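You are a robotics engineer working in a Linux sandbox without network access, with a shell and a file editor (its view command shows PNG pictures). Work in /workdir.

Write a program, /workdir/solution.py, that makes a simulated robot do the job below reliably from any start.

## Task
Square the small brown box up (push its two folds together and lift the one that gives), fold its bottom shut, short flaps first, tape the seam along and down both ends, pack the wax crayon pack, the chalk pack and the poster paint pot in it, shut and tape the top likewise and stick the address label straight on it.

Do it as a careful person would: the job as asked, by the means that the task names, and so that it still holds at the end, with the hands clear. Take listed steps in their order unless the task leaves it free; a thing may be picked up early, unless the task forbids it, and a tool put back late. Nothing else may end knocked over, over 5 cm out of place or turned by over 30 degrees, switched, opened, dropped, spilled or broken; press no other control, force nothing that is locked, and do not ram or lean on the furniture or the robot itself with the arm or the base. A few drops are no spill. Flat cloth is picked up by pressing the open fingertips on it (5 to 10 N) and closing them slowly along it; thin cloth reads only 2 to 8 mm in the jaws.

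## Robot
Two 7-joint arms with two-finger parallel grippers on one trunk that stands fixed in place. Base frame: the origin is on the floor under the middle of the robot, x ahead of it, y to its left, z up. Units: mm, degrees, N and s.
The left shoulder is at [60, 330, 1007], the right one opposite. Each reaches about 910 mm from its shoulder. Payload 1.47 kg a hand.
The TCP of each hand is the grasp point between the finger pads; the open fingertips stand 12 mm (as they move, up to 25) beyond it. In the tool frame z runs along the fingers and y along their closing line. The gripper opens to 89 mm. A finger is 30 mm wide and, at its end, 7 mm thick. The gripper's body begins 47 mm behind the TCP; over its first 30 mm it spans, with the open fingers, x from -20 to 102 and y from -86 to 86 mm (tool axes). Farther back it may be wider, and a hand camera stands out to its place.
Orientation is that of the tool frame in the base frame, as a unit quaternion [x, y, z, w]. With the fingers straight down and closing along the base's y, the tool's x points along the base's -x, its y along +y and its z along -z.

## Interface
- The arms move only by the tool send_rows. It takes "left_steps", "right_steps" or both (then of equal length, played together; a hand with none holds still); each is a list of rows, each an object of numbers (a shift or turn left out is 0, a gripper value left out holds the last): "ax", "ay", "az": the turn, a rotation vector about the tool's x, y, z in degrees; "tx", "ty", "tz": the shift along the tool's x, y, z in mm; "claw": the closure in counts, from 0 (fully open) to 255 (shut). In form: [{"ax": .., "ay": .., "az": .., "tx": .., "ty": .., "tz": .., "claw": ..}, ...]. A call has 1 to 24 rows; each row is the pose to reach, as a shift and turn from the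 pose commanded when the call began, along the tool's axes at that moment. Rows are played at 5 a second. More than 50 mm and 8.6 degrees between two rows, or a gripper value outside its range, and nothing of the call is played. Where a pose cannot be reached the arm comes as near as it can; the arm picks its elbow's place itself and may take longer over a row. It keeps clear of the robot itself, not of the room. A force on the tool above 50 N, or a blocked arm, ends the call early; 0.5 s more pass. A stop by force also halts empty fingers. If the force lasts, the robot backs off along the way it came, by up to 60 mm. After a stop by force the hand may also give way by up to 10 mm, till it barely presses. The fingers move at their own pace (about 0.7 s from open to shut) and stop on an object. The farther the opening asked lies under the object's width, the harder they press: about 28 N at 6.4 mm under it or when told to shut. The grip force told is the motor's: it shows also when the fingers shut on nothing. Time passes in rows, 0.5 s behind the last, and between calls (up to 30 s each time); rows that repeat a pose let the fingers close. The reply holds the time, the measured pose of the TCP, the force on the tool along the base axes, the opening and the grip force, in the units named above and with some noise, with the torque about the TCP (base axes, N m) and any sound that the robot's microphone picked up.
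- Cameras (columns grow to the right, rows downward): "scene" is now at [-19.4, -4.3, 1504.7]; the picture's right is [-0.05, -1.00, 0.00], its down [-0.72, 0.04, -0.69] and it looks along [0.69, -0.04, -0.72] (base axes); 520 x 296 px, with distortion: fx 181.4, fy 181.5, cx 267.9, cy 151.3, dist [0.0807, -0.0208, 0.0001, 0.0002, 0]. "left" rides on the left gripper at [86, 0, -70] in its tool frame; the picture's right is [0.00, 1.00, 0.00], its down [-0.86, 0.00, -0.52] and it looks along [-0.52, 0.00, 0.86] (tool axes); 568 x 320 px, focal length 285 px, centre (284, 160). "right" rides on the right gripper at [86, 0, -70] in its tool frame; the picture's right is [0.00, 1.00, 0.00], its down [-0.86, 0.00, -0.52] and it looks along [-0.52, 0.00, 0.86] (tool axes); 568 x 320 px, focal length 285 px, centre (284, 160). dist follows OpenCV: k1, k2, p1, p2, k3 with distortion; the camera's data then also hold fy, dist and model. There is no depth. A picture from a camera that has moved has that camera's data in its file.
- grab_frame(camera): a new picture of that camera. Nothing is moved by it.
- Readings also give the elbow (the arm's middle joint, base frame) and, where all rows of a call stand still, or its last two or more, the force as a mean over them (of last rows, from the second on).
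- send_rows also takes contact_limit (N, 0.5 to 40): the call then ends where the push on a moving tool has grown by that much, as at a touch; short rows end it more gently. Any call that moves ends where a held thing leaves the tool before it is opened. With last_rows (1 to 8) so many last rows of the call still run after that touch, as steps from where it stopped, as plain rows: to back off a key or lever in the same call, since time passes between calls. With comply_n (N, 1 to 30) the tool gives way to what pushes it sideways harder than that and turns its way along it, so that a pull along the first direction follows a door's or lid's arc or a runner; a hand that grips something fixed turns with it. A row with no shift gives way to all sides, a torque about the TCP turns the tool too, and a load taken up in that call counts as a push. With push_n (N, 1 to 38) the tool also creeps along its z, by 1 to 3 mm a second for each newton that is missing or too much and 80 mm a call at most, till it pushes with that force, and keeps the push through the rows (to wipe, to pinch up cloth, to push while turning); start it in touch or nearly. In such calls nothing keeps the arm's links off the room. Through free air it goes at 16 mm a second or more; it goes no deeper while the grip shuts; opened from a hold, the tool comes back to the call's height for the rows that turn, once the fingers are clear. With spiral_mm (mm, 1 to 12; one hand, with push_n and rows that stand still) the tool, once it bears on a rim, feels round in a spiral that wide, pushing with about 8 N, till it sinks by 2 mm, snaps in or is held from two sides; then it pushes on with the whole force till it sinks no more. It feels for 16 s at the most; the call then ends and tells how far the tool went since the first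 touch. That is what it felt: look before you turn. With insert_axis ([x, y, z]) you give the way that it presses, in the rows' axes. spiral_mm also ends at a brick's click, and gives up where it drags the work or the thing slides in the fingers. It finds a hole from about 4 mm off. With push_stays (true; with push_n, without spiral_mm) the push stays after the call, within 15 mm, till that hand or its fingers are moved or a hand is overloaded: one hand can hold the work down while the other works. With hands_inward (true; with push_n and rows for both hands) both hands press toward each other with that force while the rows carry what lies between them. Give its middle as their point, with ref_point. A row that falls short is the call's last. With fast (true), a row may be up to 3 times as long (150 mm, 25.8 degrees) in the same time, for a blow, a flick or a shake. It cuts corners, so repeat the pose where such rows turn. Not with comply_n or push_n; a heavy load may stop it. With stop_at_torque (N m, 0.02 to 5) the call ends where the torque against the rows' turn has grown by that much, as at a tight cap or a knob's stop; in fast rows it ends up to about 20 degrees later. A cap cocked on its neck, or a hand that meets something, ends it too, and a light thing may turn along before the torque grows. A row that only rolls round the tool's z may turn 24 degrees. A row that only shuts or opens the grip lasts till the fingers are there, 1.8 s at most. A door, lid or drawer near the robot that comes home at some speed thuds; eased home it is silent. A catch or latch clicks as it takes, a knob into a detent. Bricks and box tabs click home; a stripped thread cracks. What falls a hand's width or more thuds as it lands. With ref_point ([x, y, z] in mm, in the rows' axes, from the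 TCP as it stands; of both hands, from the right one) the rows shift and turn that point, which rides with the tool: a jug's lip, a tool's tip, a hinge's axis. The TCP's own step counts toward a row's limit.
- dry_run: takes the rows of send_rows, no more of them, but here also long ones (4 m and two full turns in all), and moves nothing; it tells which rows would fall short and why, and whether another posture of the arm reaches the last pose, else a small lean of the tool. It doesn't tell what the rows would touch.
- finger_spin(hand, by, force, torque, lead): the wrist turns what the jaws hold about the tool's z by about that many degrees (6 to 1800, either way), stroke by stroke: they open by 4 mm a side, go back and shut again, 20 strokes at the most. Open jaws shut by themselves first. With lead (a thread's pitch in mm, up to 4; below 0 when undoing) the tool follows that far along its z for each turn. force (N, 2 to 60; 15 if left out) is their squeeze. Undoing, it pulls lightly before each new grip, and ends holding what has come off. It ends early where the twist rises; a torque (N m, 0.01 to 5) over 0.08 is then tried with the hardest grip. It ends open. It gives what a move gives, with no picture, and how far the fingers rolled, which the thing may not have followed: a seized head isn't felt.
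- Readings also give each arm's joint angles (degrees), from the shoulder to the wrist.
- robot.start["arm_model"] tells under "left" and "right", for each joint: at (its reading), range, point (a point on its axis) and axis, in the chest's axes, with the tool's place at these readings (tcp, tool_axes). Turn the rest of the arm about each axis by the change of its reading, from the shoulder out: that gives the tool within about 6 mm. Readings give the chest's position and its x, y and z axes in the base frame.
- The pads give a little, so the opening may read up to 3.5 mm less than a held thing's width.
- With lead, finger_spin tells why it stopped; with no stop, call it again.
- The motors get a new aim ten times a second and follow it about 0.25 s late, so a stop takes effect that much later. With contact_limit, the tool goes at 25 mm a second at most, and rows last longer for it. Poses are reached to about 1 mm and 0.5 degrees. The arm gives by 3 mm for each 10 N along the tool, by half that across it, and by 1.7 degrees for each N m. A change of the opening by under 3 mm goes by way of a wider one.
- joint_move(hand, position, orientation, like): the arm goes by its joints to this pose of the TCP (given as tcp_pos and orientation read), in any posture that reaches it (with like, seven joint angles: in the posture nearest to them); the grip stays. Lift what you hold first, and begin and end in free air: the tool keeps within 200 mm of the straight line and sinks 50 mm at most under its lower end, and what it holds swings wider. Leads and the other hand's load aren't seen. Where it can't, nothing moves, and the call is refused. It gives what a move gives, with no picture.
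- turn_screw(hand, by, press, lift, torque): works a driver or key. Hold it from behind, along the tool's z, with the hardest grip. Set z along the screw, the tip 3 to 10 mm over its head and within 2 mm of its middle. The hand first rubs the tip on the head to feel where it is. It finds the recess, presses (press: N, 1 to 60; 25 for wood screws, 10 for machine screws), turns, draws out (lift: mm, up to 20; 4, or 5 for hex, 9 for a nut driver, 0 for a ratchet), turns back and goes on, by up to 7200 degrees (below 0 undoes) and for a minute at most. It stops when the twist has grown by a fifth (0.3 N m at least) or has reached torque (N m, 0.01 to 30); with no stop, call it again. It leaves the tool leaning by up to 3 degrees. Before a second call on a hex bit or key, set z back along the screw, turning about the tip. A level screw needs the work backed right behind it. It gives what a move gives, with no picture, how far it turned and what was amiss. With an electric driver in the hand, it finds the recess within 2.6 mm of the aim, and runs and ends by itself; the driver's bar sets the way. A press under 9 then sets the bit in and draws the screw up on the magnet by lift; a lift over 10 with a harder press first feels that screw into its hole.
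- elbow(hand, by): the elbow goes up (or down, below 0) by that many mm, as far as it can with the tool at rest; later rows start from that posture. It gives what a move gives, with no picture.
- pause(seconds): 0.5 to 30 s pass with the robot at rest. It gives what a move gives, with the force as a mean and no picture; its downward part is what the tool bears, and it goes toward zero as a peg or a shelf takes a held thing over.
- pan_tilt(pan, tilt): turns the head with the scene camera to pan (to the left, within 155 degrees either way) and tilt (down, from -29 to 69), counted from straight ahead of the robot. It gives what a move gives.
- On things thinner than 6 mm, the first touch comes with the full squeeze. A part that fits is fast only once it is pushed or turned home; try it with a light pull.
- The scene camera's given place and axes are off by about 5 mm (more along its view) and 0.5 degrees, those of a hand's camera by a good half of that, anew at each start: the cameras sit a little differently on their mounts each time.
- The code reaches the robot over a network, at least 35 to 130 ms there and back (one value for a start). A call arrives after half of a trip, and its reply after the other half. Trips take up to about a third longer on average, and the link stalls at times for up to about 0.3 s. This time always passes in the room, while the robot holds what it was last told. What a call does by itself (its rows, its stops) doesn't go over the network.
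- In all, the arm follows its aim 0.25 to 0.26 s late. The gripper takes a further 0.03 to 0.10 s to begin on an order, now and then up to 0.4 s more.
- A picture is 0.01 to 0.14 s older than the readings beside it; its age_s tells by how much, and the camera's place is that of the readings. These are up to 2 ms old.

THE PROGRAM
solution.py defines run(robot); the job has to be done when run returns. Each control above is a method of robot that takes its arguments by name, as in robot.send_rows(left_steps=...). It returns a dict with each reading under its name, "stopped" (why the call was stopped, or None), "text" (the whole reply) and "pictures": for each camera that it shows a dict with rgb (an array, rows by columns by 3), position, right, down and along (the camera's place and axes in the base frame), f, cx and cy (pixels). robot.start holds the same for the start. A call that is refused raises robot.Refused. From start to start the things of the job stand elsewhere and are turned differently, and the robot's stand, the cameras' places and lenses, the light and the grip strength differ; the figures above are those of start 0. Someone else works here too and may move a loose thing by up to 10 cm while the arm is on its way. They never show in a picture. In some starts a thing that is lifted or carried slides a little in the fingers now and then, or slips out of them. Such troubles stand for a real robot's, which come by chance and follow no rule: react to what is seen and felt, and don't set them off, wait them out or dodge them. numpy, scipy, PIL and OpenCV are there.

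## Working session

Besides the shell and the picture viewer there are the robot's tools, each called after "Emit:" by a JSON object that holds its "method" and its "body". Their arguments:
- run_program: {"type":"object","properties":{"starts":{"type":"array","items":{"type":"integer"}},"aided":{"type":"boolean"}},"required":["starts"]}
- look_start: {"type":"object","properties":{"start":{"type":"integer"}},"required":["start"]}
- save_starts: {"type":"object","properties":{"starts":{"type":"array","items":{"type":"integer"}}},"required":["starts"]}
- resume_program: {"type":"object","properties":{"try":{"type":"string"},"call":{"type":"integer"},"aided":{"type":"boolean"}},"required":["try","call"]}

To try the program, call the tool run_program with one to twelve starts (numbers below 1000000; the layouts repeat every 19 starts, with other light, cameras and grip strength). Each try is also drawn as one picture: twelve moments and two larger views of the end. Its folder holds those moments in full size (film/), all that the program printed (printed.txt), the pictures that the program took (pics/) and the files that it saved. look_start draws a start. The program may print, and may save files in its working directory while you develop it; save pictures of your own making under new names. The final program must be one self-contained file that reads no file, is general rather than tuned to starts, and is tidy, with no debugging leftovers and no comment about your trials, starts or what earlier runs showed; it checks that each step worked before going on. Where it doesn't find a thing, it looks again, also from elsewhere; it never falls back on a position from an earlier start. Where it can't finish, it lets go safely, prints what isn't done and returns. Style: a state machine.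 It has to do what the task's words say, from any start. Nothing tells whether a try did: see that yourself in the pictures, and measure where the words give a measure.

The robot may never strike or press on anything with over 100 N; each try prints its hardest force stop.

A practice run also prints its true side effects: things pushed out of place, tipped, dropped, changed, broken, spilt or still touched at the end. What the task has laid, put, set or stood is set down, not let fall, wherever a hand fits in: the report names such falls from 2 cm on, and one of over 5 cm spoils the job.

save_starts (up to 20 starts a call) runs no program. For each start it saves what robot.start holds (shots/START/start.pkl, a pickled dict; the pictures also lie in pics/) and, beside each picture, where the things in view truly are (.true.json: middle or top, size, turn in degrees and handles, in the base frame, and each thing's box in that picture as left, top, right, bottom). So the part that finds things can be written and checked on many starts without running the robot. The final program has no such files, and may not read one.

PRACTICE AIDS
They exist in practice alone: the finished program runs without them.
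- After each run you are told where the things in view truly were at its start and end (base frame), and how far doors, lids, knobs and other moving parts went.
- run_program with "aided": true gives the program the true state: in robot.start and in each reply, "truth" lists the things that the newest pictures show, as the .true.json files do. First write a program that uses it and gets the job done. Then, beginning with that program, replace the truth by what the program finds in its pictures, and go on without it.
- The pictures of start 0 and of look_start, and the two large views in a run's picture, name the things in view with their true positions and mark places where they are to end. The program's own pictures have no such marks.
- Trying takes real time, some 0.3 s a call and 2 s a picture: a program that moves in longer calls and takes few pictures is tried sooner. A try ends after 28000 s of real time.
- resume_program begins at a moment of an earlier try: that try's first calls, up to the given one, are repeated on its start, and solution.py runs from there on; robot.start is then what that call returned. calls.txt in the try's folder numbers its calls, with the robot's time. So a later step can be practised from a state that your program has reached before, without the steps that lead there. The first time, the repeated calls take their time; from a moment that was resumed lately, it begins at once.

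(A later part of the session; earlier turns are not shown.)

```bash
cd /workdir && cat src/d_job.py | sed -n 1,420p
```

```text
# ---------------------------------------------------------------- the job

HOME = {"left": Pose(np.array([590.0, 330.0, 1060.0]), upright(0)),
        "right": Pose(np.array([480.0, -470.0, 1070.0]), upright(0))}
LEVEL = Pose(np.array([700.0, 330.0, 1000.0]), upright(0, 80))    # here the left wrist is bent upward
EDGEWISE = Pose(np.array([620.0, 170.0, 980.0]), frame(X, Y))
BY_THE_GUN = Pose(np.array([580.0, -470.0, 1060.0]), upright(-60))
PLAIN_POSTURE = (0, 0, 0, 90, 0, 90, 0)
WINGED_POSTURE = (-40, 14, 43, 89, -9, 81, 3)
PINCH_POSTURE = (45, 0, 0, 143, -100, 80, 52)
GUN_POSTURE = (15, 15, -40, 90, 10, 80, 40)
LABEL_POSTURE = (60, 39, -35, 136, 31, -70, 103)
WORK_X, WORK_Y, WORK_ANGLE = 625.0, (-255.0, -190.0), 53.0   # where both arms get at all of the box
GOODS = (CRAYONS, CHALK, POT)
GOODS_EXTENT = (220, 260)                                    # how far around a guess the goods are sought
STEPS = ("square the box up", "shut and tape the bottom", *(f"pack the {name}" for name in GOODS),
         "shut and tape the top", "stick the label on")
RECOVERY = {**dict.fromkeys(("take_gun", "aim_gun", "tape", "lay_gun", "mind_gun"), "mind_gun"),
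            **dict.fromkeys(("find_goods", "drag", "fetch", "set_down", "pack", "mind_goods"), "mind_goods"),
            **dict.fromkeys(("take_label", "stick_label", "mind_label"), "mind_label"),
            "survey": "survey", "check_label": "give_up"}


class Job:
    """The state machine: each state does one step, checks it and names the next state.

    A state that meets with trouble is followed by its recovery state, by default find_box.
    """

    def __init__(self, arms, eyes):
        self.arms, self.eyes = arms, eyes
        self.state = "survey"
        self.visits, self.setbacks = Counter(), Counter()
        self.done = set()
        self.tube = self.box = self.mat = self.work_place = None
        self.gun = self.gun_home = self.gun_grasp = None
        self.sag = 0.0                  # how far the held gun's roller hangs aside
        self.taped = False              # whether the side of the box that is up has its tape
        self.things = {}                # what else stands on the table, by name
        self.plan = None                # for the good that is being moved
        self.stack = 0.0                # height of the packs in the box
        self.tint_areas = Counter()     # how much of each good's tint shows in the box
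        self.skew = 0.0                 # of the fingers on the label

    def run(self):
        while self.state:
            patience = 8 if self.arms.carrying else 5       # a load is first put away in the proper way
            if max(self.setbacks.values(), default=0) >= patience or self.visits[self.state] >= 5 * patience:
                self.state = "give_up"
            self.visits[self.state] += 1
            try:
                self.state = getattr(self, self.state)()
            except Trouble as trouble:
                print(f"{self.state}: {trouble}")
                self.setbacks[self.state] += 1
                self.state = RECOVERY.get(self.state, "find_box")

    # ---- helpers

    def achieve(self, step):
        self.done.add(step)
        self.setbacks.clear()

    def look(self, *hands):
        return [self.eyes.view(self.arms, hand) for hand in hands]

    def seek(self, hand, views, guess, extent=(140, 140)):
        """Find a thing in the views or, failing that, with this hand's camera from other places."""
        if views and (found := self.eyes.find(views, guess, extent)):
            return found
        start = self.arms.pose(hand)
        eye, angle = at_height(start.p + start.R @ CAMERA_PLACE, 1200), bearing(start.R[:, 1]) + 90
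        for shift in (-20 * X, 100 * Y - 40 * X, -100 * Y - 40 * X):
            self.arms.go(hand, within_reach(hand, looking(eye + shift, guess.middle, angle)), gently=True)
            if found := self.eyes.find(self.look(hand), guess, np.add(extent, 40)):
                break
        need(found, f"the {guess.name} is nowhere to be seen")
        self.arms.go(hand, start, gently=True)
        return found

    def go_home(self, hand, by_way_of=()):
        """Take the hand to its rest, and undo the elbow's drift."""
        self.arms.go(hand, [*by_way_of, HOME[hand]])
        self.arms.swing(hand, HOME[hand], PLAIN_POSTURE)

    def withdraw(self, hand):
        """From wherever the hand is: set down what it holds, let go and go to its rest."""
        arms = self.arms
        if hand in arms.carrying:
            arms.go(hand, arms.pose(hand).at_height(TABLE + 15), touch=4)
        arms.grip(hand, min(arms.opening(hand) + 12, FULL_OPENING))
        if arms.pose(hand).p[2] < 1040:
            eased = arms.pose(hand).shifted(np.clip(1.5 * arms.force(hand), -30, 30) + 2 * Z)
            way = (eased, eased.backed(65), eased.backed(65).at_height(1090))
            arms.go(hand, [within_reach(hand, pose, -10) for pose in way], step=20)
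        arms.swing(hand, HOME[hand], PLAIN_POSTURE)

    def overview(self):
        """A view of the table's right half from above, and two of its left half."""
        self.arms.move(left=looking([595, 60, 1200], [595, 60, 0], 0), right=looking([660, -400, 1230], [660, -400, 0], 0),
                       openings=dict.fromkeys(HANDS, FULL_OPENING), gently=True)
        views = self.look("right", "left")
        self.arms.go("left", looking([680, 170, 1200], [780, 140, TABLE], 0), gently=True)
        return views + self.look("left")

    def box_view(self, hand):
        box = self.box
        if hand == "left":
            return looking(box.point(260, 0, 230), box.point(20, 0, -40), box.angle - 90)
        return looking(box.point(0, -200, 280), box.point(0, 0, -50), box.angle - 180)

    def observe_box(self, *hands):
        """Take these hands to their views of the box, and measure it anew."""
        self.arms.move(**{hand: self.box_view(hand) for hand in hands}, gently=True,
                       openings=dict.fromkeys(hands, FULL_OPENING))
        self.box = self.seek(hands[-1], self.look(*hands), self.box)
        return self.box

    def surroundings(self, but=None):
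        things = [thing for name, thing in self.things.items() if name != but]
        return Surroundings(things + self.gun.blocks() + (self.box.blocks() if self.box else []), self.mat.foot[0] - 180)

    # ---- squaring up

    def survey(self):
        """Look the table over; views of the flat box from several sides calibrate the hand cameras."""
        arms, eyes = self.arms, self.eyes
        for hand in ("right", "left"):
            arms.swing(hand, HOME[hand], PLAIN_POSTURE)
        views = overview = self.overview()
        self.go_home("left")
        tube = self.seek("right", overview[:1], Tube(np.array([690, -80, TABLE + 2]), 0), (90, 180))
        for hand, sides in (("right", ((75, 0), (-75, 0))), ("left", ((-70, 270), (80, 270)))):
            for angle, aside in sides:
                view = looking(tube.middle + [-50, aside, 420], tube.middle + aside / 4 * Y, angle)
                arms.go(hand, [arms.pose(hand)._replace(R=upright(0, 20)), within_reach(hand, view)], gently=True)
                views = views + self.look(hand)
            self.go_home(hand)
        mat = eyes.best_fit(overview, Thing(MAT, at_height(tube.middle, TABLE), 0, SIZES[MAT]), (80, 80))[1]
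        self.mat, self.tube = eyes.fit(views, [mat, tube], calibrate=True)

        beside_mat = Gun(np.array([860, self.mat.foot[1] - 330, TABLE + 29]), 15)
        self.gun = self.gun_home = self.seek("right", overview[:1], beside_mat, (150, 120))
        for name in (*GOODS, LABEL):
            guess = Thing(name, np.array([730, 130, TABLE + (name == LABEL) * SIZES[FEEDER][2]]), 0, SIZES[name])
            self.things[name] = self.seek("left", overview, guess, GOODS_EXTENT)
        label = self.things[LABEL]
        self.things[FEEDER] = Thing(FEEDER, at_height(label.foot, TABLE), label.angle, SIZES[FEEDER])

        best = np.array([max(WORK_X, self.mat.foot[0] - 75), np.clip(self.mat.foot[1] + 28, *WORK_Y), self.mat.top[2]])
        goods = np.vstack([self.things[name].points() for name in GOODS])
        self.work_place = max((best - shift * Y for shift in range(0, 31, 5)),
                              key=lambda place: min(20, Box(place, WORK_ANGLE, False).blocks()[0].distance(goods)))
        return "face_box"

    def fold_fingers(self, angle):
        """Both hands' poses, facing this heading, on the mat just outside the flat box's folds."""
        tube = self.tube
        axes, away = turn(Z, angle), heading(tube.angle)
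        spare = abs(sin(angle - tube.angle)) * tube.right
        lefts = [touching(tube.fold - 15 * tube.right - 14 * spare + shift * away,
                          axes @ turn(Y, -pitch) @ turn(X, -10) @ upright(0), -Z)
                 for pitch in (28, 34, 40, 46) for shift in (5, -15, 25)]
        rights = [touching(tube.fold + 402 * tube.right + 8 * spare + shift * away,
                           axes @ turn(Y, -pitch) @ turn(X, 2) @ upright(-90), -Z)
                  for pitch in (0, 8, 16, 24) for shift in (-8, -25, 12)]
        return [max(poses, key=lambda pose: min(self.surroundings().room(pose, 0), 12, EASY_SPAN + 12 - span(hand, pose.shifted(60 * Z))))
                for hand, poses in zip(HANDS, (lefts, rights))]

    def face_box(self):
        """Hold a hand over each fold of the flat box, and see whether it lies well for squaring up."""
        arms = self.arms
        left, right = self.fold_fingers(np.clip(self.tube.angle, -15, 6))
        arms.move(left=within_reach("left", left.shifted(150 * Z)), gently=True,
                  right=within_reach("right", right.shifted(170 * Z)), openings=dict.fromkeys(HANDS, FULL_OPENING))
        was, self.tube = self.tube, self.seek("right", self.look("right", "left"), self.tube)
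        if norm(self.tube.fold - was.fold) > 25:
            return "face_box"
        roomy = min(self.surroundings().room(pose, 0) for pose in self.fold_fingers(self.tube.angle)) > 5
        return "square_up" if -15 < self.tube.angle < 6 and (roomy or self.visits["straighten"]) else "straighten"

    def meet_folds(self, angle):
        """Stand a finger beside each fold of the flat box, and bring both up to it."""
        arms, tube = self.arms, self.tube
        left, right = self.fold_fingers(angle)
        left, right = left.shifted(1.5 * Z), right.shifted(6.5 * Z)
        arms.move(left=[within_reach("left", left.shifted(110 * Z)), left.shifted(65 * Z)],
                  right=[within_reach("right", right.shifted(110 * Z)), right.shifted(65 * Z)],
                  openings=dict.fromkeys(HANDS, 0))
        need(not arms.move(left=left, right=right, touch=4), "a finger did not get down beside the box")
        left, right = left.shifted(12 * tube.right), right.shifted(-13 * tube.right)
        arms.move(left=left, right=right, step=6)
        return left, right

    def straighten(self):
        """Turn the flat box, between two fingers, to lie straight in the mat's middle."""
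        arms, tube, goal = self.arms, self.tube, Tube(self.mat.top - 15 * X + 187 * heading(87), -3.0)
        left, right = self.meet_folds(goal.angle)

        def carried(pose, squeeze):
            offset = pose.backed(-finger_length(0)).p - tube.middle
            return [fingertips_at(tube.middle + share * (goal.middle - tube.middle) + turn(Z, share * (goal.angle - tube.angle))
                                  @ (offset + share * squeeze * tube.right), pose.R) for share in np.linspace(0, 1, 9)]

        skew = abs(sin(goal.angle - tube.angle))
        arms.move(left=carried(left, 14 * skew), right=carried(right.shifted(-14 * tube.right), -8 * skew), step=10, loaded=True)
        apart = {"left": -12 * goal.right, "right": 14 * goal.right}
        arms.move(**{hand: [arms.pose(hand).shifted(apart[hand] + up * Z) for up in (1, 60)] for hand in HANDS}, step=20)
        self.tube = goal
        return "face_box"

    def square_up(self):
        """Push the two folds of the flat box together and lift the right one, which gives."""
        arms = self.arms
        left, right = self.meet_folds(self.tube.angle)
        tube = self.tube

        def lifted(angle, squeeze, higher=0):
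            return right.shifted((150 * sin(angle) + higher) * Z - (150 * (1 - cos(angle)) + squeeze) * tube.right)

        arms.move(left=left.shifted(-1.7 * Z), right=right)     # any higher, and the fold would lock
        arms.go("right", lifted(0, 26), step=8, loaded=True)
        push = arms.force("right") @ tube.right
        need(push > 6, "the folds slipped from the fingers")
        firm = np.clip(26 * (28 + 3 * self.setbacks["square_up"]) / push, 35, 70)
        arms.go("right", lifted(0, firm), step=5, loaded=True)
        arms.go("right", lifted(12, firm), step=3, loaded=True)
        arms.go("right", [lifted(20, 0.75 * firm, -3), lifted(30, 0.55 * firm, -3), lifted(45, 24, -4)], step=8, loaded=True)
        if arms.force("right") @ tube.right > 19:
            arms.go("right", [lifted(30, 24), lifted(0, 20), lifted(0, -8)], step=6, loaded=True)
            raise Trouble("the fold did not give")
        for arcs, seconds in (([(60, 24, -5), (76, 24, -5)], 8), ([(62, 9, 3), (50, -5, 5), (40, -22, 5)], 4)):
            arms.go("right", [lifted(*arc) for arc in arcs], step=10, loaded=True)
            arms.rest(seconds)
        arms.move(left=left.shifted(-10 * tube.right + 50 * Z), step=20,
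                  right=arms.pose("right").shifted(20 * tube.right + 80 * Z))
        arms.move(left=[arms.pose("left").backed(130), HOME["left"]], openings=dict.fromkeys(HANDS, FULL_OPENING),
                  right=[arms.pose("right").at_height(1000),
                         view_from_above("right", tube.middle - 30 * tube.right, 450, tube.angle)], gently=True)
        self.tube = self.seek("right", self.look("right"), replace(tube, opened=44.0))
        need(self.tube.opened > 25, "the box stayed flat")
        return "stand_up"

    @staticmethod
    def tube_section(opened):
        """The corners of the box's section and the pinch of its upper flap, from its left fold."""
        wall = np.array([0, -150 * cos(opened), 150 * sin(opened)])
        corners = np.array([0 * Y, -224 * Y, wall, wall - 224 * Y])
        R = np.column_stack([-Y, -Z, X]) @ turn(Y, 30) @ turn(Z, 180)
        return corners, Pose(wall + [10 - TUBE / 2, -70, CARD / 2], R)

    def stand_up(self):
        """Bend the box past square so that it stays open, and stand it with its bottom up."""
        arms, tube = self.arms, self.tube

        def holding(fold, axes, opened):
            pinch = self.tube_section(opened)[1]
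            return Pose(fold + axes @ pinch.p, axes @ pinch.R)

        start = tube.fold + CARD * Z
        pinch = holding(start, turn(Z, tube.angle), tube.opened)
        arms.go("right", HOME["right"])
        arms.swing("right", Pose(np.array([520.0, -220.0, 1020.0]), self.tube_section(0)[1].R), PINCH_POSTURE)
        arms.go("right", pinch.backed(70), 46, gently=True)
        arms.go("right", pinch, step=20)
        arms.take("right", "flap", CARD)
        fold = np.array([660, tube.middle[1] + 40, start[2] + 1])
        arms.go("right", [holding(start + share * (fold - start) + 2 * Z,
                                  turn(Z, tube.angle * (1 - share)) @ turn(X, -64 * share), tube.opened)
                          for share in np.linspace(0, 1, 9)[1:]], step=20, swing=5)
        bends = [holding(fold - 2 * Z, turn(X, -roll), opened)
                 for opened, roll in ((60, 58), (79, 48), (100, 37), (118, 27), (133, 18))]
        arms.go("right", bends, step=12, swing=5, loaded=True)
        arms.rest(25)                   # the creases take a set only in time
        arms.go("right", bends[3:0:-1], step=12, swing=5, loaded=True)

        corners = self.tube_section(79)[0]
        middle = corners.mean(axis=0)
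        corners = np.vstack([corners + TUBE / 2 * X, corners - TUBE / 2 * X]) - middle
        start = fold + turn(X, -48) @ middle

        def carried(share, height):
            axes = turn(Z, WORK_ANGLE * share) @ turn(Y, 90 * share) @ turn(X, -48 * (1 - share))
            z = self.work_place[2] + height - (corners @ axes.T)[:, 2].min()
            return holding(at_height(start + share * (self.work_place - start), z) - axes @ middle, axes, 79)

        arms.go("right", [carried(share, 30) for share in np.linspace(0, 1, 11)] + [carried(1, 12)], step=20, swing=5)
        need(arms.go("right", carried(1, -10), touch=3), "the box did not come to stand")
        arms.grip("right", 40)
        arms.go("right", arms.pose("right").backed(65), step=20)
        aside = np.array([440.0, -560.0, 1080.0])
        arms.go("right", [arms.pose("right").shifted(40 * Z - 40 * X), arms.pose("right")._replace(p=aside)])
        arms.swing("right", Pose(aside, upright(-90)), PLAIN_POSTURE)
        self.box = Box(self.work_place, WORK_ANGLE, bottom_up=True, shear=-11.0)
        self.achieve("square the box up")
        return "fold_short_flaps"

    # ---- folding

    def ready_left_arm(self):
        """With the elbow out and low, the wrist does not lock straight at the box's near end."""
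        self.go_home("left")
        self.arms.swing("left", HOME["left"], WINGED_POSTURE)
        self.arms.lower_elbow("left", 1190)

    def fold_short_flaps(self):
        """Push both short flaps in at once; the open right hand then holds both down."""
        arms = self.arms
        self.ready_left_arm()
        box = self.observe_box(*HANDS)

        def pushing(flap, folded, radius, offset, lean):
            stage = replace(box, shear=box.shear * np.clip(1 - folded / 50, 0, 1))
            point, _, into = stage.on_flap(flap, max(folded, box.flaps[flap] - 16), radius, offset)
            return touching(point, box.leaning(lean, 0, -box.along if flap == "near" else -box.across), into)

        # The two pushes are offset so that they square the box too.
        left = [pushing("near", folded, radius, -20, 62) for folded, radius in
                ((-90, 56), (10, 56), (30, 56), (50, 55), (70, 54), (85, 52), (102, 50))]
        right = [reachable("right", (pushing("far", folded, radius, 5, lean) for lean in range(least, 30, 2)))
                 for folded, radius, least in
                 ((-90, 56, 8), (10, 56, 8), (30, 57, 4), (50, 58, 0), (70, 59, 0), (83, 60, 0), (92, 60, 0))]
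        arms.move(left=left[0].backed(45), right=within_reach("right", right[0].shifted(55 * Z)),
                  openings=dict.fromkeys(HANDS, 0))
        arms.move(left=left[0], right=[right[0].shifted(25 * Z), right[0]], step=20)
        need(not arms.move(left=left[1:], right=right[1:], step=8, touch=20), "a short flap jammed")
        need(min(arms.force(hand)[2] for hand in HANDS) > 0.5, "a short flap slipped from the finger")
        left, right = pushing("near", 102, 50, 15, 62), pushing("far", 92, 60, -36, 0)
        arms.move(left=left, right=right, step=8, loaded=True)
        R, openings = right.R, np.linspace(0, FULL_OPENING, 9)[1:]
        arms.go("right", [fingertips_at(box.point(-52 * (1 - opening / FULL_OPENING), -36, -6), R, opening)
                          for opening in openings], openings, step=20, loaded=True)
        hold = arms.aim["right"]
        arms.go("left", left.backed(60).shifted(20 * Z), step=15)
        arms.go("right", [hold.shifted(-18 * Z), hold.shifted(-7 * Z)], step=6, loaded=True)
        self.box = replace(box, shear=0.0, flaps={**box.flaps, "far": 97.0, "near": 97.0})
        box = self.observe_box("left")
        need(min(box.flaps["far"], box.flaps["near"]) > 80, "a short flap sprang up")
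        return "fold_long_flaps"

    def fold_long_flaps(self):
        """The left hand rolls one long flap over the short ones, the right one folds the other."""
        arms, box = self.arms, self.box

        def rolling(folded, lift=0.0):
            point, out, into = box.on_flap("left", folded, 58, HALF_LENGTH - 16)
            return Pose(point + (CARD / 2 - lift) * into, frame(-box.along * cos(20) - out * sin(20), out))

        def straddling(folded, inward=22.0):
            point = box.on_flap("right", folded, 55)[0]
            return fingertips_at(point + inward * box.across, upright(box.angle - 90), 44)

        pinch = rolling(box.flaps["left"])
        arms.go("left", pinch.backed(70), 45)
        arms.go("left", pinch, step=25)
        need(1.5 < arms.grip("left", 0) < 7, "the fingers missed the long flap")
        arms.go("left", [rolling(folded) for folded in (15, 30, 45, 60, 75)], step=8, loaded=True)

        start = box.flaps["right"]
        arms.shift("right", 110 * Z - 10 * box.across, step=20)
        arms.go("right", straddling(start, 0).shifted(55 * Z), 44)
        arms.go("right", straddling(start, 0), step=15)
        need(not arms.go("right", [straddling(folded) for folded in (start, 15, 30, 45, 60, 73)], step=8, touch=20),
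             "a long flap jammed")
        arms.go("left", rolling(75, 3), 10, loaded=True)
        arms.go("left", rolling(75, 3).backed(60), step=10, loaded=True)
        arms.go("right", straddling(89), step=5, loaded=True)
        return "hold_flaps"

    def shut_again(self):
        """Push down folded flaps that have sprung up."""
        self.ready_left_arm()
        box = self.observe_box(*HANDS)
        pose = fingertips_at(box.point(-10), upright(box.angle - 90), 74)
        self.arms.go("right", pose.shifted(110 * Z), 74)
        need(not self.arms.go("right", pose.shifted(5 * Z), touch=30), "a flap jammed")
        return "hold_flaps"

    def hold_flaps(self):
        """The left hand takes the shut flaps over from the right one."""
        arms, box = self.arms, self.box
        arms.press("right", 10)
        hold = fingertips_at(box.point(82, 0, 12), box.leaning(55, 0, -box.along), 50)
        arms.go("left", [hold.shifted(40 * Z + 40 * box.along), hold.shifted(25 * Z)], 50)
        arms.go("left", hold.shifted(3 * Z), step=10)
        arms.press("left", 20)
        arms.shift("right", 60 * Z, step=20)
        self.box = box.folded(90, 90)
        return "check_flaps"

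    def check_flaps(self):
        """See that the box is held shut, and where it stands."""
        box = self.observe_box("right")
        need(self.arms.force("left")[2] > 8, "the left hand does not hold the flaps")
        need(self.arms.pose("left").p[2] < box.point()[2] + 35, "the flaps do not lie flat")
        return "take_gun"

    # ---- taping

    def gun_on_box(self, along, up, tilt):
        """The hand's pose for the roller's middle over the seam, the gun tilted forward."""
        box = self.box
        ahead = -Z * cos(tilt) - box.along * sin(tilt)
        axes = np.column_stack([ahead, np.cross(ahead, box.across), -box.across])
        return Pose(box.point(along, -self.sag, up) + axes @ self.gun_grasp.p, axes @ self.gun_grasp.R)

    def gun_raising(self):
        """The hand's way from the lying gun to the gun on edge in free air beside the box.

        Lifted flat, the gun would sag in the fingers; so it is set on edge right over the table.
        """
        gun, grasp = self.gun, self.gun_grasp
        edge = Gun(np.array([730, self.box.foot[1] - 350, gun.roller[2]]), -15)
        way = [Gun(gun.roller + share * (edge.roller - gun.roller), gun.angle + share * (edge.angle - gun.angle))
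               .hand(grasp, 3, 55 * share) for share in np.linspace(0, 1, 7)]
        return [within_reach("right", pose) for pose in way + [edge.hand(grasp, 40, 65), edge.hand(grasp, 250, 70)]]

    def gun_seat(self):
```

```bash
cd /workdir && sed -n 420,885p src/d_job.py
```

```text
    def gun_seat(self):
        """Where the hand's camera sees the red parts of the held gun."""
        red, green, blue = cv2.split(cv2.blur(np.float32(self.arms.picture("right")["rgb"]), (3, 3)))
        return red - green > 2 * np.abs(green - blue) + 15

    def take_gun(self):
        """Take the tape gun by the front of its handle; if it lies too far off for that, draw it near."""
        arms = self.arms
        if arms.pose("right").p[2] > 900:
            arms.go("right", BY_THE_GUN, FULL_OPENING)
            arms.swing("right", BY_THE_GUN, GUN_POSTURE)
        arms.go("right", view_from_above("right", self.gun.point(-130, 30), 320, self.gun.angle), FULL_OPENING, gently=True)
        for final in (False, True):
            self.gun = self.seek("right", self.look("right"), self.gun)
            tilt = max(gun.tilt_needed() for gun in (self.gun, self.gun_home)[:1 + self.taped])
            self.gun_grasp = Gun.grasp(tilt)
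            grasp = self.gun.hand(self.gun_grasp)
            if not final:
                arms.go("right", within_reach("right", grasp.backed(110)), gently=True)
        arms.go("right", grasp.backed(45), 44)
        need(not arms.go("right", grasp, touch=10), "the fingers came down on the gun")
        arms.take("right", "gun's handle", 23.5)
        if self.taped or tilt != WORKING_TILT:
            return "lay_gun"
        seat = self.gun_seat()
        arms.go("right", self.gun_raising(), step=20, swing=4)
        need((seat ^ self.gun_seat()).sum() < 0.15 * seat.sum(), "the gun slid in the fingers")
        return "aim_gun"

    def aim_gun(self):
        """Show the roller to the left camera; the edge of the tape on it tells how far the gun sags."""
        box, strip, self.sag = self.box, np.arange(0.0, 49.0), 0.0
        self.arms.go("right", [self.gun_on_box(0, 80, 10), self.gun_on_box(0, 26, -5)], step=25, swing=6, gently=True)
        for _ in range(3):
            self.arms.go("right", self.gun_on_box(0, 26, -5))
            view, = self.look("left")
            tints = view.tint_at("brown", [box.point(8, across, 34) for across in strip])
            drops = tints[:-4] - np.maximum(tints[4:], 0)
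            sag = strip[2 + drops.argmax()] - TAPE_WIDTH / 2
            log("EXP sag", sag, "%.1f" % drops.max())
            need(drops.max() > 0.4 and abs(self.sag + sag) < 30, "the roller is not over the seam")
            self.sag += sag
            if abs(sag) < 4:
                break
        return "tape"

    def roller_place(self):
        """Where the roller is, along the seam and over the box's upper face."""
        pose = self.arms.pose("right")
        offset = pose.p - pose.R @ self.gun_grasp.R.T @ self.gun_grasp.p - self.box.point()
        return offset @ self.box.along, offset[2]

    def tape(self):
        """Run the tape up the far end, along the seam and down the near end, and cut it.

        The fingers bear little torque, so the gun always points about the way that it presses.
        """
        arms, at, box = self.arms, self.gun_on_box, self.box
        end, low = HALF_LENGTH + CARD / 2 + ROLLER, -52 if box.bottom_up else -43
        lean = next((lean for lean in range(-60, -30) if span("right", at(-137, low, lean)) < EASY_SPAN + 8), -30)
        arms.go("right", [at(-30, 45, -5), at(-150, 50, -25), at(-137, 10, lean)], step=25, swing=6, gently=True)
        need(not arms.go("right", at(-137, low, lean), touch=4), "the gun did not get down the far end")
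        need(arms.go("right", at(-112, low, lean), touch=2, step=2), "the roller did not meet the box")
        self.gun_grasp = self.gun_grasp.shifted((end + self.roller_place()[0]) / sin(-lean) * X)
        arms.heard.clear()
        arms.go("right", [at(6.5 - end, low, lean)] * 4 + [at(8 - end, 0, lean)], step=3, loaded=True)
        arms.go("right", [at(-end - 4, 3, lean), at(-end, 16, -35), at(-108, 19, -5)], step=5, loaded=True)
        need(arms.go("right", at(-108, -2, -5), touch=2.5, step=2), "the roller did not meet the seam")
        self.gun_grasp = self.gun_grasp.shifted((ROLLER - self.roller_place()[1]) * X)
        arms.go("right", [at(-108, ROLLER, -5)] * 4 + [at(0, ROLLER, -5)], step=6, push=-7 * Z)
        need("rip" in arms.heard, "the tape did not take on the box")

        hold = touching(box.point(25, 58), box.leaning(35, 30, heading(box.angle - 56)), -Z)
        arms.shift("left", 30 * Z, step=15)
        arms.go("left", [hold.shifted(45 * Z + 70 * box.along + 20 * box.across), hold.shifted(25 * Z)], 0)
        arms.go("left", hold.shifted(4 * Z), step=10)
        arms.press("left", 20)

        arms.go("right", [at(40, ROLLER, 10), at(70, ROLLER, 20), at(112, ROLLER, 28)], step=6, push=-7 * Z)
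        arms.go("right", [at(end - 6, 20, 50), at(end + 6, 8, 75), at(end + 7, -6, 85)], step=5)
        need(arms.go("right", at(end - 14, -6, 85), touch=2, step=2), "the roller did not meet the near end")
        end = self.roller_place()[0]
        arms.go("right", [at(end - 6, -6, 85)] * 6 + [at(end - 6, -56, 85)], step=3, loaded=True)
        arms.heard.clear()
        arms.go("right", at(end + 1, -56, 85), loaded=True)
        for tilt in (55, 48, 44, 40, 36, 32, 28):
            blade = 26.1 * cos(tilt) - 11.3 * sin(tilt)
            arms.go("right", at(end - 2 + max(0, blade - ROLLER), -56, tilt), step=8, swing=3, loaded=True)
            if "snap" in arms.heard:
                break
        arms.go("right", at(152, -56, tilt), step=6, loaded=True)
        arms.go("right", [at(165, 40, 30), at(0, 80, 10)], step=20)
        need("snap" in arms.heard, "the tape was not cut")
        arms.shift("left", 50 * Z + 10 * box.across, step=15)
        self.taped = True
        return "lay_gun"

    def lay_gun(self):
        """Lay the gun in its place or, if that takes another grasp, as near to it as this one reaches."""
        arms, grasp = self.arms, self.gun_grasp
        spot = self.gun_home.hand(grasp if self.taped else Gun.grasp(WORKING_TILT)).backed(45)
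        self.gun = replace(self.gun_home, roller=self.gun_home.roller + within_reach("right", spot, 4).p - spot.p)
        aloft = arms.pose("right").p[2] > 900
        if aloft:
            arms.go("right", self.gun_raising()[::-1], step=20, swing=4)
        else:
            arms.go("right", [arms.pose("right").shifted(4 * Z), self.gun.hand(grasp, 4)], step=10, swing=3)
        need(arms.go("right", self.gun.hand(grasp, -14), touch=6), "the gun did not come to rest")
        arms.grip("right", 44)
        arms.go("right", [arms.pose("right").backed(45), within_reach("right", arms.pose("right").backed(90))])
        astray = norm(self.gun.roller - self.gun_home.roller) > 30
        if astray and not self.box.bottom_up if self.taped else not aloft:
            return "take_gun"
        arms.go("right", BY_THE_GUN)
        return "check_tape" if self.taped else "check_flaps"

    def check_tape(self):
        """See that the tape runs along the seam and down both ends."""
        box = self.observe_box(*HANDS)
        self.arms.go("right", reachable("right", (looking(box.point(along, -190, 130), box.point(-70, 0, -30), box.angle - 160)
                                                  for along in range(-260, -150, 10))), gently=True)
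        near, far = self.look(*HANDS)
        self.arms.go("right", self.box_view("right"))
        self.go_home("left")

        def covered(view, along, up):
            seam, beside = (np.nanmedian(view.tint_at("brown", [box.point(along, across, up) for across in strip]))
                            for strip in ((-8, -4, 0, 4, 8), (-55, -45, 45, 55)))
            return seam - beside > 0.4

        end = HALF_LENGTH + CARD / 2
        self.taped = covered(far, -end, -28) and covered(near, end, -28) and all(covered(near, along, 0) for along in (-90, 0, 90))
        need(self.taped, "the tape does not run all the way")
        self.achieve("shut and tape the " + ("bottom" if box.bottom_up else "top"))
        return "turn_over" if box.bottom_up else "take_label"

    def turn_over(self):
        """Pinch one of the flaps that the box stands on, and turn the box onto its bottom."""
        arms, box = self.arms, self.box
        goal = Box(self.work_place, WORK_ANGLE, bottom_up=False)

        def turned(angle):
            share = np.clip((angle - 30) / 120, 0, 1)
            R = turn(Z, share * (goal.angle - box.angle)) @ turn(box.along, angle)
            middle = box.foot + share * (goal.foot - box.foot) + (90 + 45 * np.sqrt(abs(sin(angle)))) * Z
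            return Pose(middle + R @ (100 * box.along - HALF_WIDTH * box.across - 71 * Z), R @ frame(-box.along, Z))

        def clear_of(pose):
            return Pose(pose.backed(80).p + 110 * Z, turn(box.across, 25) @ pose.R)

        pinch = turned(0)
        hold = fingertips_at(box.point(-10), upright(box.angle - 180), FULL_OPENING)
        aside = Pose(np.array([540.0, 40.0, 1000.0]), upright(-35, 80))
        arms.go("left", [LEVEL, aside, clear_of(pinch)], 26)
        arms.go("right", [hold.shifted(60 * Z), hold.shifted(3 * Z)], step=25)
        arms.press("right", 22)
        sway = (4.5, 7, 2, 9, 4.5)[self.setbacks["turn_over"]]      # the short flap gives way only between upright long ones
        arms.go("right", arms.aim["right"].shifted(-sway * box.across), loaded=True)
        arms.go("left", [pinch.backed(55), pinch.backed(42)], step=25)
        need(not arms.go("left", pinch, step=4, touch=7.5), "the fingers did not get round the flap")
        arms.take("left", "flap", CARD)
        arms.shift("right", 30 * Z, step=20)
        arms.go("right", Pose(HOME["right"].p + [60, -40, 0], upright(-80)))
        arms.go("left", [turned(angle) for angle in (2, 6, *range(15, 166, 15), 172)], step=15)
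        arms.go("left", turned(180).shifted(12 * Z), step=8)
        need(arms.go("left", turned(180).shifted(-14 * Z), touch=6), "the box did not come to stand")
        steady = Pose(arms.pose("left").p - 140 * goal.along, goal.leaning(10, 0, -goal.along))
        arms.go("right", [within_reach("right", steady.shifted(110 * Z)), steady.backed(55), steady], 34, step=25)
        need(1.5 < arms.grip("right", 0) < 7, "the fingers missed the flap")
        arms.grip("left", 12)
        arms.go("left", arms.pose("left").backed(55), step=10)
        arms.grip("right", 24)
        arms.go("right", arms.pose("right").backed(60), step=15)
        self.go_home("left", [clear_of(turned(180)), Pose(aside.p + [20, 80, 30], aside.R @ turn(Z, -90)), LEVEL])
        self.box, self.taped = replace(goal, flaps={**goal.flaps, "near": 17.0}), False
        self.observe_box("right")
        return "spread_flaps"

    def spread_flaps(self):
        """Open the hand inside the box, which bends the long flaps out of its way."""
        arms, box = self.arms, self.box

        def inside(up):
            return Pose(box.point(15, 0, up), upright(box.angle - 90))

        arms.go("right", inside(130), 20)
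        need(not arms.go("right", inside(-25), touch=5), "the hand did not get into the box")
        for opening, up in ((55, -29), (68, -35), (80, -41), (FULL_OPENING, -47)):
            arms.go("right", inside(up), opening, loaded=True)
        arms.grip("right", 20)
        arms.go("right", inside(140))
        return "find_goods"

    # ---- packing

    def route(self, hand, start, goal):
        """A way high enough over all things, on which the hand turns by way of straight ahead."""
        twists, middle = [twist(hand, pose) for pose in (start, goal)], (start.p + goal.p) / 2
        middle = Pose(middle, upright(bearing(middle - SHOULDERS[hand]) + np.mean(twists)))
        way = [start, middle, goal] if abs(twists[0] - twists[1]) > 70 else [start, goal]
        track = np.linspace(at_height(start.p, TABLE + 50), at_height(goal.p, TABLE + 50), 12)
        height = TABLE + (260 if self.box.blocks()[0].distance(track) < 110 else 150)
        return [within_reach(hand, pose) for pose in [pose.at_height(max(height, pose.p[2])) for pose in way] + [goal]]

    def travel(self, hand, goal):
        self.arms.go(hand, self.route(hand, self.arms.pose(hand), goal), step=35, gently=True)

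    def feasible(self, plan):
        start, end = (plan.pose_at(spot) for spot in (plan.good, plan.spot))
        way = self.route(plan.hand, self.arms.pose(plan.hand), start.backed(110)) + [start]
        if plan.state == "fetch":
            way += self.route(plan.hand, start.backed(110), end.backed(110))
        return self.arms.can_go(plan.hand, way + [end])

    def is_inside(self, name):
        """Whether a look down into the box shows clearly more of the good's tint than the last one."""
        box, before = self.box, self.tint_areas[name]
        self.travel("right", view_from_above("right", box.foot, 420, box.angle - 90))
        view, = self.look("right")
        floor = [box.point(along, across, -50) for along in range(-96, 97, 4) for across in range(-64, 65, 4)]
        for good in GOODS:
            tints = view.tint_at(TINTS[good], floor)
            self.tint_areas[good] = 16 * int(np.sum(tints > np.nanmedian(tints) + (3 if good == POT else 0.5)))
        log("EXP inside", name[:5], list(self.tint_areas.values()))
        return self.tint_areas[name] > before + 1000

    def spot_good(self, overview, name):
        """The good as the overview shows it on the table, or None; one of the views may have it hidden."""
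        right, near, far = overview
        for views in ([near, far], [near], [far], [right]):
            good = self.eyes.find(views, self.things[name], GOODS_EXTENT)
            if good and min(thing.distance(good.top[None]) for thing in (self.box.blocks()[0], self.things[FEEDER])) > 10:
                return good
        return None

    def find_goods(self):
        """See whether the good last moved is in the box, find the others and plan for the next."""
        if self.plan and self.plan.hand == "right" and self.is_inside(self.plan.good.name):
            good = self.things.pop(self.plan.good.name)
            self.achieve(f"pack the {good.name}")
            self.stack += good.size[2] * (good.name != POT)
        self.plan = None
        self.observe_box("right")
        names = [name for name in GOODS if name in self.things]
        if not names:
            return "fold_short_flaps"
        for hand in HANDS:
            self.go_home(hand)
        views = self.overview()
        goods = ([good for name in names if (good := self.spot_good(views, name))]
                 or [self.seek("left", [], self.things[names[0]], GOODS_EXTENT)])
        self.things.update({good.name: good for good in goods})
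        self.arms.go("left", HOME["left"].shifted(90 * Y))
        plans = (plan for margin in (14, 6, None) for good in goods
                 for plan in self.surroundings(but=good.name).plans(good, margin))
        self.plan = next(filter(self.feasible, plans), None)
        need(self.plan, "no hand gets at the goods")
        return self.plan.state

    def drag(self):
        """Draw a good that no hand can grasp into the open, with a fingertip on it."""
        arms, plan = self.arms, self.plan
        arms.grip("left", 0)
        self.travel("left", plan.grasp.backed(110))
        need(not arms.go("left", plan.grasp.shifted(5 * Z), touch=4), f"the finger did not get down to the {plan.good.name}")
        need(arms.go("left", plan.grasp.shifted(-8 * Z), touch=2, step=2), f"the finger missed the {plan.good.name}")
        arms.shift("left", plan.spot.foot - plan.good.foot, step=4, push=-3 * Z)
        arms.shift("left", 15 * Z, step=10)
        self.things[plan.good.name] = plan.spot
        self.withdraw("left")
        return "find_goods"

    def fetch(self):
        """Take the good up, looking twice on the way down whether it is still in its place."""
        arms, (_, good, hand, grasp, _) = self.arms, self.plan
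        self.travel(hand, grasp.backed(110))
        for back in (55, 45):
            was, good = good, self.eyes.find(self.look(hand), good, (30, 30))
            need(good and good.size == was.size and norm(good.foot - was.foot) < 25 and abs(good.angle - was.angle) < 15,
                 f"the {was.name} is no longer where it was")
            grasp = self.plan.pose_at(good)
            self.things[good.name], self.plan = good, self.plan._replace(good=good, grasp=grasp)
            need(self.surroundings(but=good.name).room(grasp, good.size[1] + 20) > 1, f"the {good.name} is hemmed in")
            arms.go(hand, grasp.backed(back), good.size[1] + 20)
        need(not arms.go(hand, grasp, touch=6), f"the fingers came down on the {good.name}")
        arms.take(hand, good.name, good.size[1])
        arms.go(hand, [grasp.shifted(5 * Z), within_reach(hand, grasp.backed(110))], step=20)
        return "pack" if hand == "right" else "set_down"

    def set_down(self):
        """Set the good down on the table: for the right hand to take, or back where it was."""
        arms, (_, good, hand, _, spot) = self.arms, self.plan
        pose = self.plan.pose_at(spot)
        self.travel(hand, pose.backed(110))
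        arms.go(hand, pose.backed(70), step=25)
        need(arms.go(hand, [pose.shifted(10 * Z), pose.shifted(-10 * Z)], touch=3), f"the {good.name} did not come to rest")
        if arms.pose(hand).p[2] > pose.p[2] + 18 and spot is not good:
            arms.go(hand, pose.backed(80), step=15)
            self.plan = self.plan._replace(spot=good)
            raise Trouble(f"the {good.name} came down on something")
        arms.grip(hand, good.size[1] + 16)
        self.things[good.name] = spot
        arms.go(hand, pose.backed(50), step=20)
        self.withdraw(hand)
        return "find_goods"

    def pack(self):
        """Set the good down in the box: the packs on each other, the pot beside them."""
        arms, box, good = self.arms, self.box, self.plan.good
        held = self.plan.grasp.p[2] - good.foot[2]
        if good.name == POT:
            R, base, way = upright(box.angle + 60), 0, [(-40, 150), (-47, 60), (-47, 0)]
        else:
            R, base, way = upright(box.angle - 60), self.stack, [(-5, 150), (-5, 63), (8, 28), (20, -2)]
        poses = [Pose(box.point(along, 0, up), R) for along, up in way]
        rest = poses[-1].at_height(box.foot[2] + FLOOR + base + held)
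        self.travel("right", poses[0])
        arms.go("right", poses[1:] + [rest.shifted(-(10 + base) * Z)], touch=4)
        height = arms.pose("right").p[2]
        if height - held + good.size[2] > box.point()[2] - 6:
            arms.go("right", [pose for pose in poses[:0:-1] if pose.p[2] > height] + poses[:1], step=15)
            raise Trouble(f"the {good.name} did not go down into the box")
        arms.grip("right", good.size[1] + 5)
        arms.shift("right", (good.size[2] - held + 32) * Z, step=15)
        arms.grip("right", 20)
        arms.go("right", poses[::-1], step=25)
        arms.grip("right", FULL_OPENING)
        return "find_goods"

    # ---- the label

    @staticmethod
    def edgewise(point, angle, dip, skew):
        """Fingers one over the other on a sheet that runs along the heading and dips, skew to it."""
        return Pose(point, turn(Z, angle) @ turn(Y, dip) @ turn(Z, skew) @ frame(X, Y))

    def take_label(self):
        """Pinch the label's overhanging end and lift it off the feeder."""
        arms, label = self.arms, self.things[LABEL]
        arms.go("left", view_from_above("left", label.foot, 260, label.angle), gently=True)
        label = self.seek("left", self.look("left"), label)
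        self.go_home("left")
        end = label.foot - 82 * heading(label.angle)

        self.skew = next((skew for skew in range(0, -40, -5) if norm(
            self.edgewise(end, label.angle, 15, skew).backed(255).p - SHOULDERS["left"]) < 580), -40)

        def near(back, up, dip):
            return self.edgewise(end - back * heading(label.angle) + up * Z, label.angle, dip, self.skew)

        arms.go("left", [LEVEL, EDGEWISE])
        arms.swing("left", EDGEWISE, LABEL_POSTURE)
        arms.go("left", [near(70, 150, 0), near(60, 55, 0), near(31, 17, 15)], 20)
        need(not arms.go("left", near(8, 4, 15), touch=8), "the fingers met the feeder")
        arms.grip("left", 0)
        arms.go("left", [near(3, 40, 15), near(-8, 70, 15), near(-5, 110, 10)], step=10)
        arms.go("left", near(60, 190, 0), step=15)
        arms.go("right", looking(self.box.point(0, -150, 330), label.foot, self.box.angle - 180), gently=True)
        support = self.eyes.support(self.look("right"), label)
        log("EXP feeder", support)
        need(support < 0.6, "the label stayed on the feeder")
        return "stick_label"

    def stick_label(self):
        """Lay the label along one long flap, from its free end on, and press it down."""
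        arms = self.arms
        box = self.observe_box("right")
        way = [self.edgewise(box.point(along, 39, up), box.angle - 90, dip, self.skew) for along, up, dip in
               ((60, 140, 0), (60, 100, 0), (68, 70, 5), (78, 45, 12), (86, 25, 20), (88, 20, 25))]
        arms.move(left=way[0], right=looking(box.point(0, -200, 130), box.point(0, 39, 30), box.angle - 180),
                  step=20, gently=True)
        arms.go("left", way[1:], step=6)

        def press(along):
            pose = fingertips_at(box.point(along, 38), upright(box.angle - 180), 70)
            arms.go("right", pose.shifted(45 * Z), 70)
            arms.go("right", pose.shifted(4 * Z), step=15)
            arms.press("right", 12, rows=6)

        press(-20)
        arms.go("left", way[-1].shifted(4 * Z), 10)
        arms.go("left", way[-1].shifted(4 * Z + 60 * box.along), step=5)
        arms.go("left", way[-1].shifted(60 * Z + 120 * box.along), step=20)
        for along in (35, -38):
            arms.shift("right", 25 * Z, step=20)
            press(along)
        arms.shift("right", 60 * Z, step=20)
        arms.go("left", EDGEWISE)
        return "check_label"

    def check_label(self):
        """See that the label lies straight on the box."""
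        box = self.observe_box("right")
        label = self.eyes.find(self.look("right"), Thing(LABEL, box.point(0, 39), box.angle + 90, SIZES[LABEL]), (60, 60))
        self.go_home("right")
        if not label:
            return "mind_label"
        need(abs(wrap(label.angle - box.angle, 90)) < 6, "the label is askew")
        return None

    # ---- after a mishap

    def find_box(self):
        """Clear the hands, see what shape the box is in, and go on from there."""
        box, tube = self.box, self.tube
        for hand in ("right", "left"):
            self.withdraw(hand)
        views = self.overview()[:1]
        self.arms.go("left", looking([540, 130, 1150], (box or tube).middle + 80 * Z, -75), gently=True)
        views += self.look("left")
        if not box:
            guesses = [("face_box", replace(tube, opened=2.0)), ("stand_up", replace(tube, opened=44.0)),
                       ("stand_up", replace(tube, opened=72.0)), ("fold_short_flaps", Box(self.work_place, WORK_ANGLE, True, -11.0))]
        elif self.taped:
            guesses = [("check_tape", box)] + [("spread_flaps", Box(self.work_place, WORK_ANGLE, False))] * box.bottom_up
        else:
            guesses = [("fold_short_flaps" if box.bottom_up else "spread_flaps", box.folded(20, 0)),
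                       ("shut_again", box.folded(70, 48)), ("shut_again", box.folded(90, 90))]
        fits = [(*self.eyes.best_fit(views, guess, (160, 160)), state) for state, guess in guesses]
        support, fit, state = max(fits, key=lambda fit: fit[0])
        need(support > 0.58, "the box is in no shape to go on with")
        if isinstance(fit, Tube):
            self.tube = fit
        else:
            self.box, self.taped = fit, state == "check_tape"
        self.go_home("left")
        return state

    def mind_gun(self):
        """Lay the gun down if it is still held; else look for it under the hand."""
        arms, pose = self.arms, self.arms.pose("right")
        if "right" in arms.carrying:
            if self.box.blocks()[1].distance(pose.p[None]) < 180:
                along, up = self.roller_place()
                pose = pose.shifted(10 * np.sign(along) * self.box.along)
                arms.go("right", [pose, pose.shifted(max(0, 60 - up) * Z), self.gun_on_box(0, 80, 10)], step=15)
            return "lay_gun"
        if pose.p[2] > TABLE + 60 and arms.opening("right") < 10:
            self.gun = Gun(at_height(pose.p, TABLE + 29) + 178 * heading(-15), -15)
        self.withdraw("right")
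        return "take_gun"

    def mind_goods(self):
        """Set down a good that is still held, and look the goods over anew."""
        if self.arms.carrying:
            return "set_down"
        for hand in ("right", "left"):
            self.withdraw(hand)
        self.arms.grip("right", FULL_OPENING)
        return "find_goods"

    def mind_label(self):
        for hand in ("right", "left"):
            self.withdraw(hand)
        return "take_label"

    def give_up(self):
        for hand in ("right", "left"):
            with contextlib.suppress(Trouble):
                self.withdraw(hand)
        print("Not done:", "; ".join(step for step in STEPS if step not in self.done))
        return None


def run(robot):
    Job(Arms(robot), Eyes()).run()
```

```bash
cd /workdir && cat src/b_arms.py && ls runs | tail -15 && cat dev/x1.py && cat dev/s1.py
```

```text
# ---------------------------------------------------------------- moving

def floats(values):
    return [float(value) for value in values]


class Arms:
    """Moves the hands through poses of the base frame and keeps the newest readings."""

    ROWS = 24

    def __init__(self, robot):
        self.robot = robot
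        self.readings = dict(robot.start)
        self.aim = {hand: self.pose(hand) for hand in HANDS}
        self.carrying = {}              # for a hand with a load, the opening that it took it with
        self.heard = []

    def call(self, control, **arguments):
        try:
            reply = getattr(self.robot, control)(**arguments)
        except self.robot.Refused as refusal:
            raise Refusal(f"{control} was refused: {refusal}") from refusal
        self.readings.update(reply)
        for sounds in re.findall(r"heard: (.*)", reply.get("text", "")):
            self.heard += re.findall(r"\w+", sounds)
        for hand, opening in list(self.carrying.items()):
            if self.opening(hand) < 0.4 * opening:
                del self.carrying[hand]
                self.aim[hand] = self.pose(hand)
                raise Trouble(f"the {hand} hand lost its load")
        return reply

    def pose(self, hand):
        R = Rotation.from_quat(self.readings[hand + "_orientation"]).as_matrix()
        return Pose(np.array(self.readings[hand + "_tcp_pos"], float), R)

    def force(self, hand):
        return np.array(self.readings[hand + "_contact_force"], float)

    def opening(self, hand):
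        return float(self.readings[hand + "_gripper_width"])

    def picture(self, hand):
        return self.call("grab_frame", camera=hand)["pictures"][hand]

    def rest(self, seconds=0.5):
        self.call("pause", seconds=seconds)

    def move(self, left=None, right=None, openings=None, step=40.0, swing=7.5, gently=False,
             touch=None, loaded=False, push=None):
        """Go straight through the poses (one or a list for each hand); True if a touch ended it.

        openings gives a hand one opening, or one for each of its poses. A loaded move goes on
        from the pose last aimed at, and so keeps the push that the hand has. push is a force
        that the one moving hand keeps up on its way.
        """
        goals = {hand: [poses] if isinstance(poses, Pose) else list(poses)
                 for hand, poses in zip(HANDS, (left, right)) if poses is not None}
        if not loaded:
            self.aim.update({hand: self.pose(hand) for hand in goals})
        stages = []
        for i in range(max(map(len, goals.values()))):
            stage = {}
            for hand, poses in goals.items():
                wanted = np.atleast_1d((openings or {}).get(hand, np.nan))
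                stage[hand] = poses[min(i, len(poses) - 1)], wanted[min(i, len(wanted) - 1)]
            stages.append(stage)
        options = {"contact_limit": touch} if touch else {}
        rows, hitches = self.rows_through(stages, step, swing, gently), 0
        while rows:
            if push is not None:
                options = self.pushing(*goals, push)
            reply = self.send(rows[:self.ROWS], **options)
            why = reply["stopped"] or ""
            if not why and "out of reach" not in reply["text"]:
                self.aim.update({hand: pose for hand, (pose, _) in rows[:self.ROWS][-1].items()})
                rows = rows[self.ROWS:]
                continue
            self.aim.update({hand: self.pose(hand) for hand in goals})
            if "as much as" in why:
                return True
            self.excuse(why, reply["text"], hitches)
            hitches += 1
            done = int(re.search(r"row (\d+)", why or reply["text"]).group(1))
            rows = self.rows_through(rows[min(done, len(rows) - 1):], step, swing, False)
        return False

    def pushing(self, hand, force):
        return {"push_n": norm(force), "insert_axis": floats(unit(force) @ self.aim[hand].R)}

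    def excuse(self, why, text, hitches):
        """Let a move go on after a stop that did no harm."""
        if not why:
            short = re.search(r"short by ([\d.]+) mm and ([\d.]+) degrees", text)
            need(short and float(short.group(1)) < 12 and float(short.group(2)) < 5 and hitches < 3,
                 "a pose was out of reach")
            return
        need("left the tool" in why and hitches < 3, why.split(";")[0])
        if self.carrying:
            self.rest()                 # if a load is really gone, the fingers now shut

    def rows_through(self, stages, step, swing, gently):
        """Cut the way through the stages into rows."""
        rows, start = [], dict(self.aim)
        for stage in stages:
            length = max(max(norm(pose.p - start[hand].p) / step, norm(start[hand].turn_to(pose)) / swing)
                         for hand, (pose, _) in stage.items())
            count = max(1, int(np.ceil(length * (np.pi / 2 if gently else 1))))
            for share in np.arange(1, count + 1) / count:
                share = (1 - cos(180 * share)) / 2 if gently else share
                rows.append({hand: (start[hand].toward(pose, share), opening)
                             for hand, (pose, opening) in stage.items()})
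            start = {hand: pose for hand, (pose, _) in stage.items()}
        return rows

    def send(self, rows, control="send_rows", **options):
        for hand in rows[0]:
            aim, steps = self.aim[hand], []
            for pose, opening in (row[hand] for row in rows):
                values = [*(aim.R.T @ (pose.p - aim.p)), *aim.turn_to(pose)]
                steps.append(dict(zip(("tx", "ty", "tz", "ax", "ay", "az"), floats(values))))
                if not np.isnan(opening):
                    steps[-1]["claw"] = float(np.clip(255 * (1 - opening / FULL_OPENING), 0, 255))
            options[hand + "_steps"] = steps
        return self.call(control, **options)

    def can_go(self, hand, poses):
        """Whether the arm, from its present posture, would get through these poses."""
        rows = self.rows_through([{hand: (pose, np.nan)} for pose in poses], 200, 45, False)
        return "short by" not in self.send(rows[:self.ROWS], "dry_run")["text"]

    def go(self, hand, poses, opening=np.nan, **options):
        """Move one hand."""
        return self.move(**{hand: poses}, openings={hand: opening}, **options)

    def shift(self, hand, shift, **options):
        return self.go(hand, self.pose(hand).shifted(shift), **options)

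    def grip(self, hand, opening):
        """Set the fingers (0 squeezes) and tell the opening they came to."""
        self.carrying.pop(hand, None)
        self.go(hand, self.aim[hand], opening, loaded=True)
        return self.opening(hand)

    def take(self, hand, name, width):
        """Shut the fingers on a thing of this width, and from then on watch that they keep it."""
        opening = self.grip(hand, 0)
        need(max(1.5, width - 6.5) < opening < width + 3.5, f"the fingers missed the {name}")
        self.carrying[hand] = opening

    def press(self, hand, force, rows=8):
        """Push down with this force, and go on pushing till the hand is moved."""
        for _ in range(4):
            reply = self.send([{hand: (self.aim[hand], np.nan)}] * rows, push_stays=True, **self.pushing(hand, -force * Z))
            self.aim[hand] = self.pose(hand)
            if not reply["stopped"] and self.force(hand)[2] > 0.7 * force:
                return
        raise Trouble(f"the {hand} hand found nothing to press on")

    def lower_elbow(self, hand, height):
        self.call("elbow", hand=hand, by=float(height - self.readings[hand + "_elbow"][2]))
        need(self.readings[hand + "_elbow"][2] < height + 25, f"the {hand} elbow did not come down")

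    def swing(self, hand, pose, joints):
        """Go by the joints to a pose in free air, in the posture nearest to these joint angles.

        Where the arm finds no way there in one go, it changes its posture in stages.
        """
        try:
            self.joint_move(hand, pose, joints)
        except Refusal:
            for stage in np.linspace(self.readings[hand + "_joint angles"], joints, 4)[:-1]:
                with contextlib.suppress(Refusal):
                    self.joint_move(hand, pose, stage)
            self.joint_move(hand, pose, joints)

    def joint_move(self, hand, pose, joints):
        reply = self.call("joint_move", hand=hand, position=floats(pose.p), like=floats(joints),
                          orientation=floats(Rotation.from_matrix(pose.R).as_quat()))
        self.aim[hand] = self.pose(hand)
        need(not reply["stopped"] and norm(self.aim[hand].p - pose.p) < 15, f"the {hand} arm was held up")
075_start136
075_start138
075_start139
075_start140
075_start141
075_start143
076_start145
076_start149
076_start151
076_start152
076_start154
076_start155
076_start159
076_start160
077_start149

def run(robot):
    job = Dev.job = Job(Arms(robot), Eyes()); m = eval(MEMORY[1]); job.__dict__.update(m["job"]); arms = job.arms; tube = job.tube; Dev.state = "x"
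    left, right = job.meet_folds(tube.angle)
    def lifted(angle, squeeze, higher=0):
        return right.shifted((150 * sin(angle) + higher) * Z - (150 * (1 - cos(angle)) + squeeze) * tube.right)
    arms.move(left=left.shifted(-1.7 * Z), right=right)
    arms.go("right", lifted(0, 26), step=8, loaded=True)
    firm = np.clip(26 * 28 / (arms.force("right") @ tube.right), 35, 70); log("firm", firm)
    arms.go("right", lifted(0, firm), step=5, loaded=True)
    arms.go("right", lifted(12, firm), step=3, loaded=True)
    for h in HANDS: keep(arms, h)
    way = [lifted(12, firm), lifted(20, 0.75 * firm, -3), lifted(30, 0.55 * firm, -3), lifted(45, 24, -4)]
    try:
        for a, b in zip(way, way[1:]):
            for s in (1/3, 2/3, 1): arms.go("right", a.toward(b, s), step=8, loaded=True)
    except Trouble as e: print(e)
import sys,re,glob
for f in sorted(sum((glob.glob(f'/workdir/runs/{p}*/log.txt') for p in sys.argv[1:]),[])):
    for blk in re.findall(r'===== square_up.*?\n(.*?)(?:=====|\Z)',open(f).read(),re.S):
        L=[l for l in blk.split('\n') if re.match(r'\d+ L',l)]
        if len(L)<8: continue
        z=re.findall(r'\|[lr] \S+ \S+ (\d+) F \S+ \S+ (\S+)',L[3]); o=[]
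        for l in L[5:8]:
            r=re.search(r'\|r \S+ \S+ (\d+) F \S+ (\S+) (\S+)',l); lf=re.search(r'\(l F \S+ \S+ (\S+)\)',l); t=re.search(r' t(\d+) .*rw=(\d+)',l.split('box[')[-1])
            o.append(f"F{r.group(2)},{r.group(3)} l{lf.group(1) if lf else 0} t{t.group(1) if t else '?'} rw{t.group(2) if t else '?'}".replace('-0','0'))
        print(f.split('/')[-2][9:].rjust(3),z[0][0],z[1][0],'|',' | '.join(o))
```

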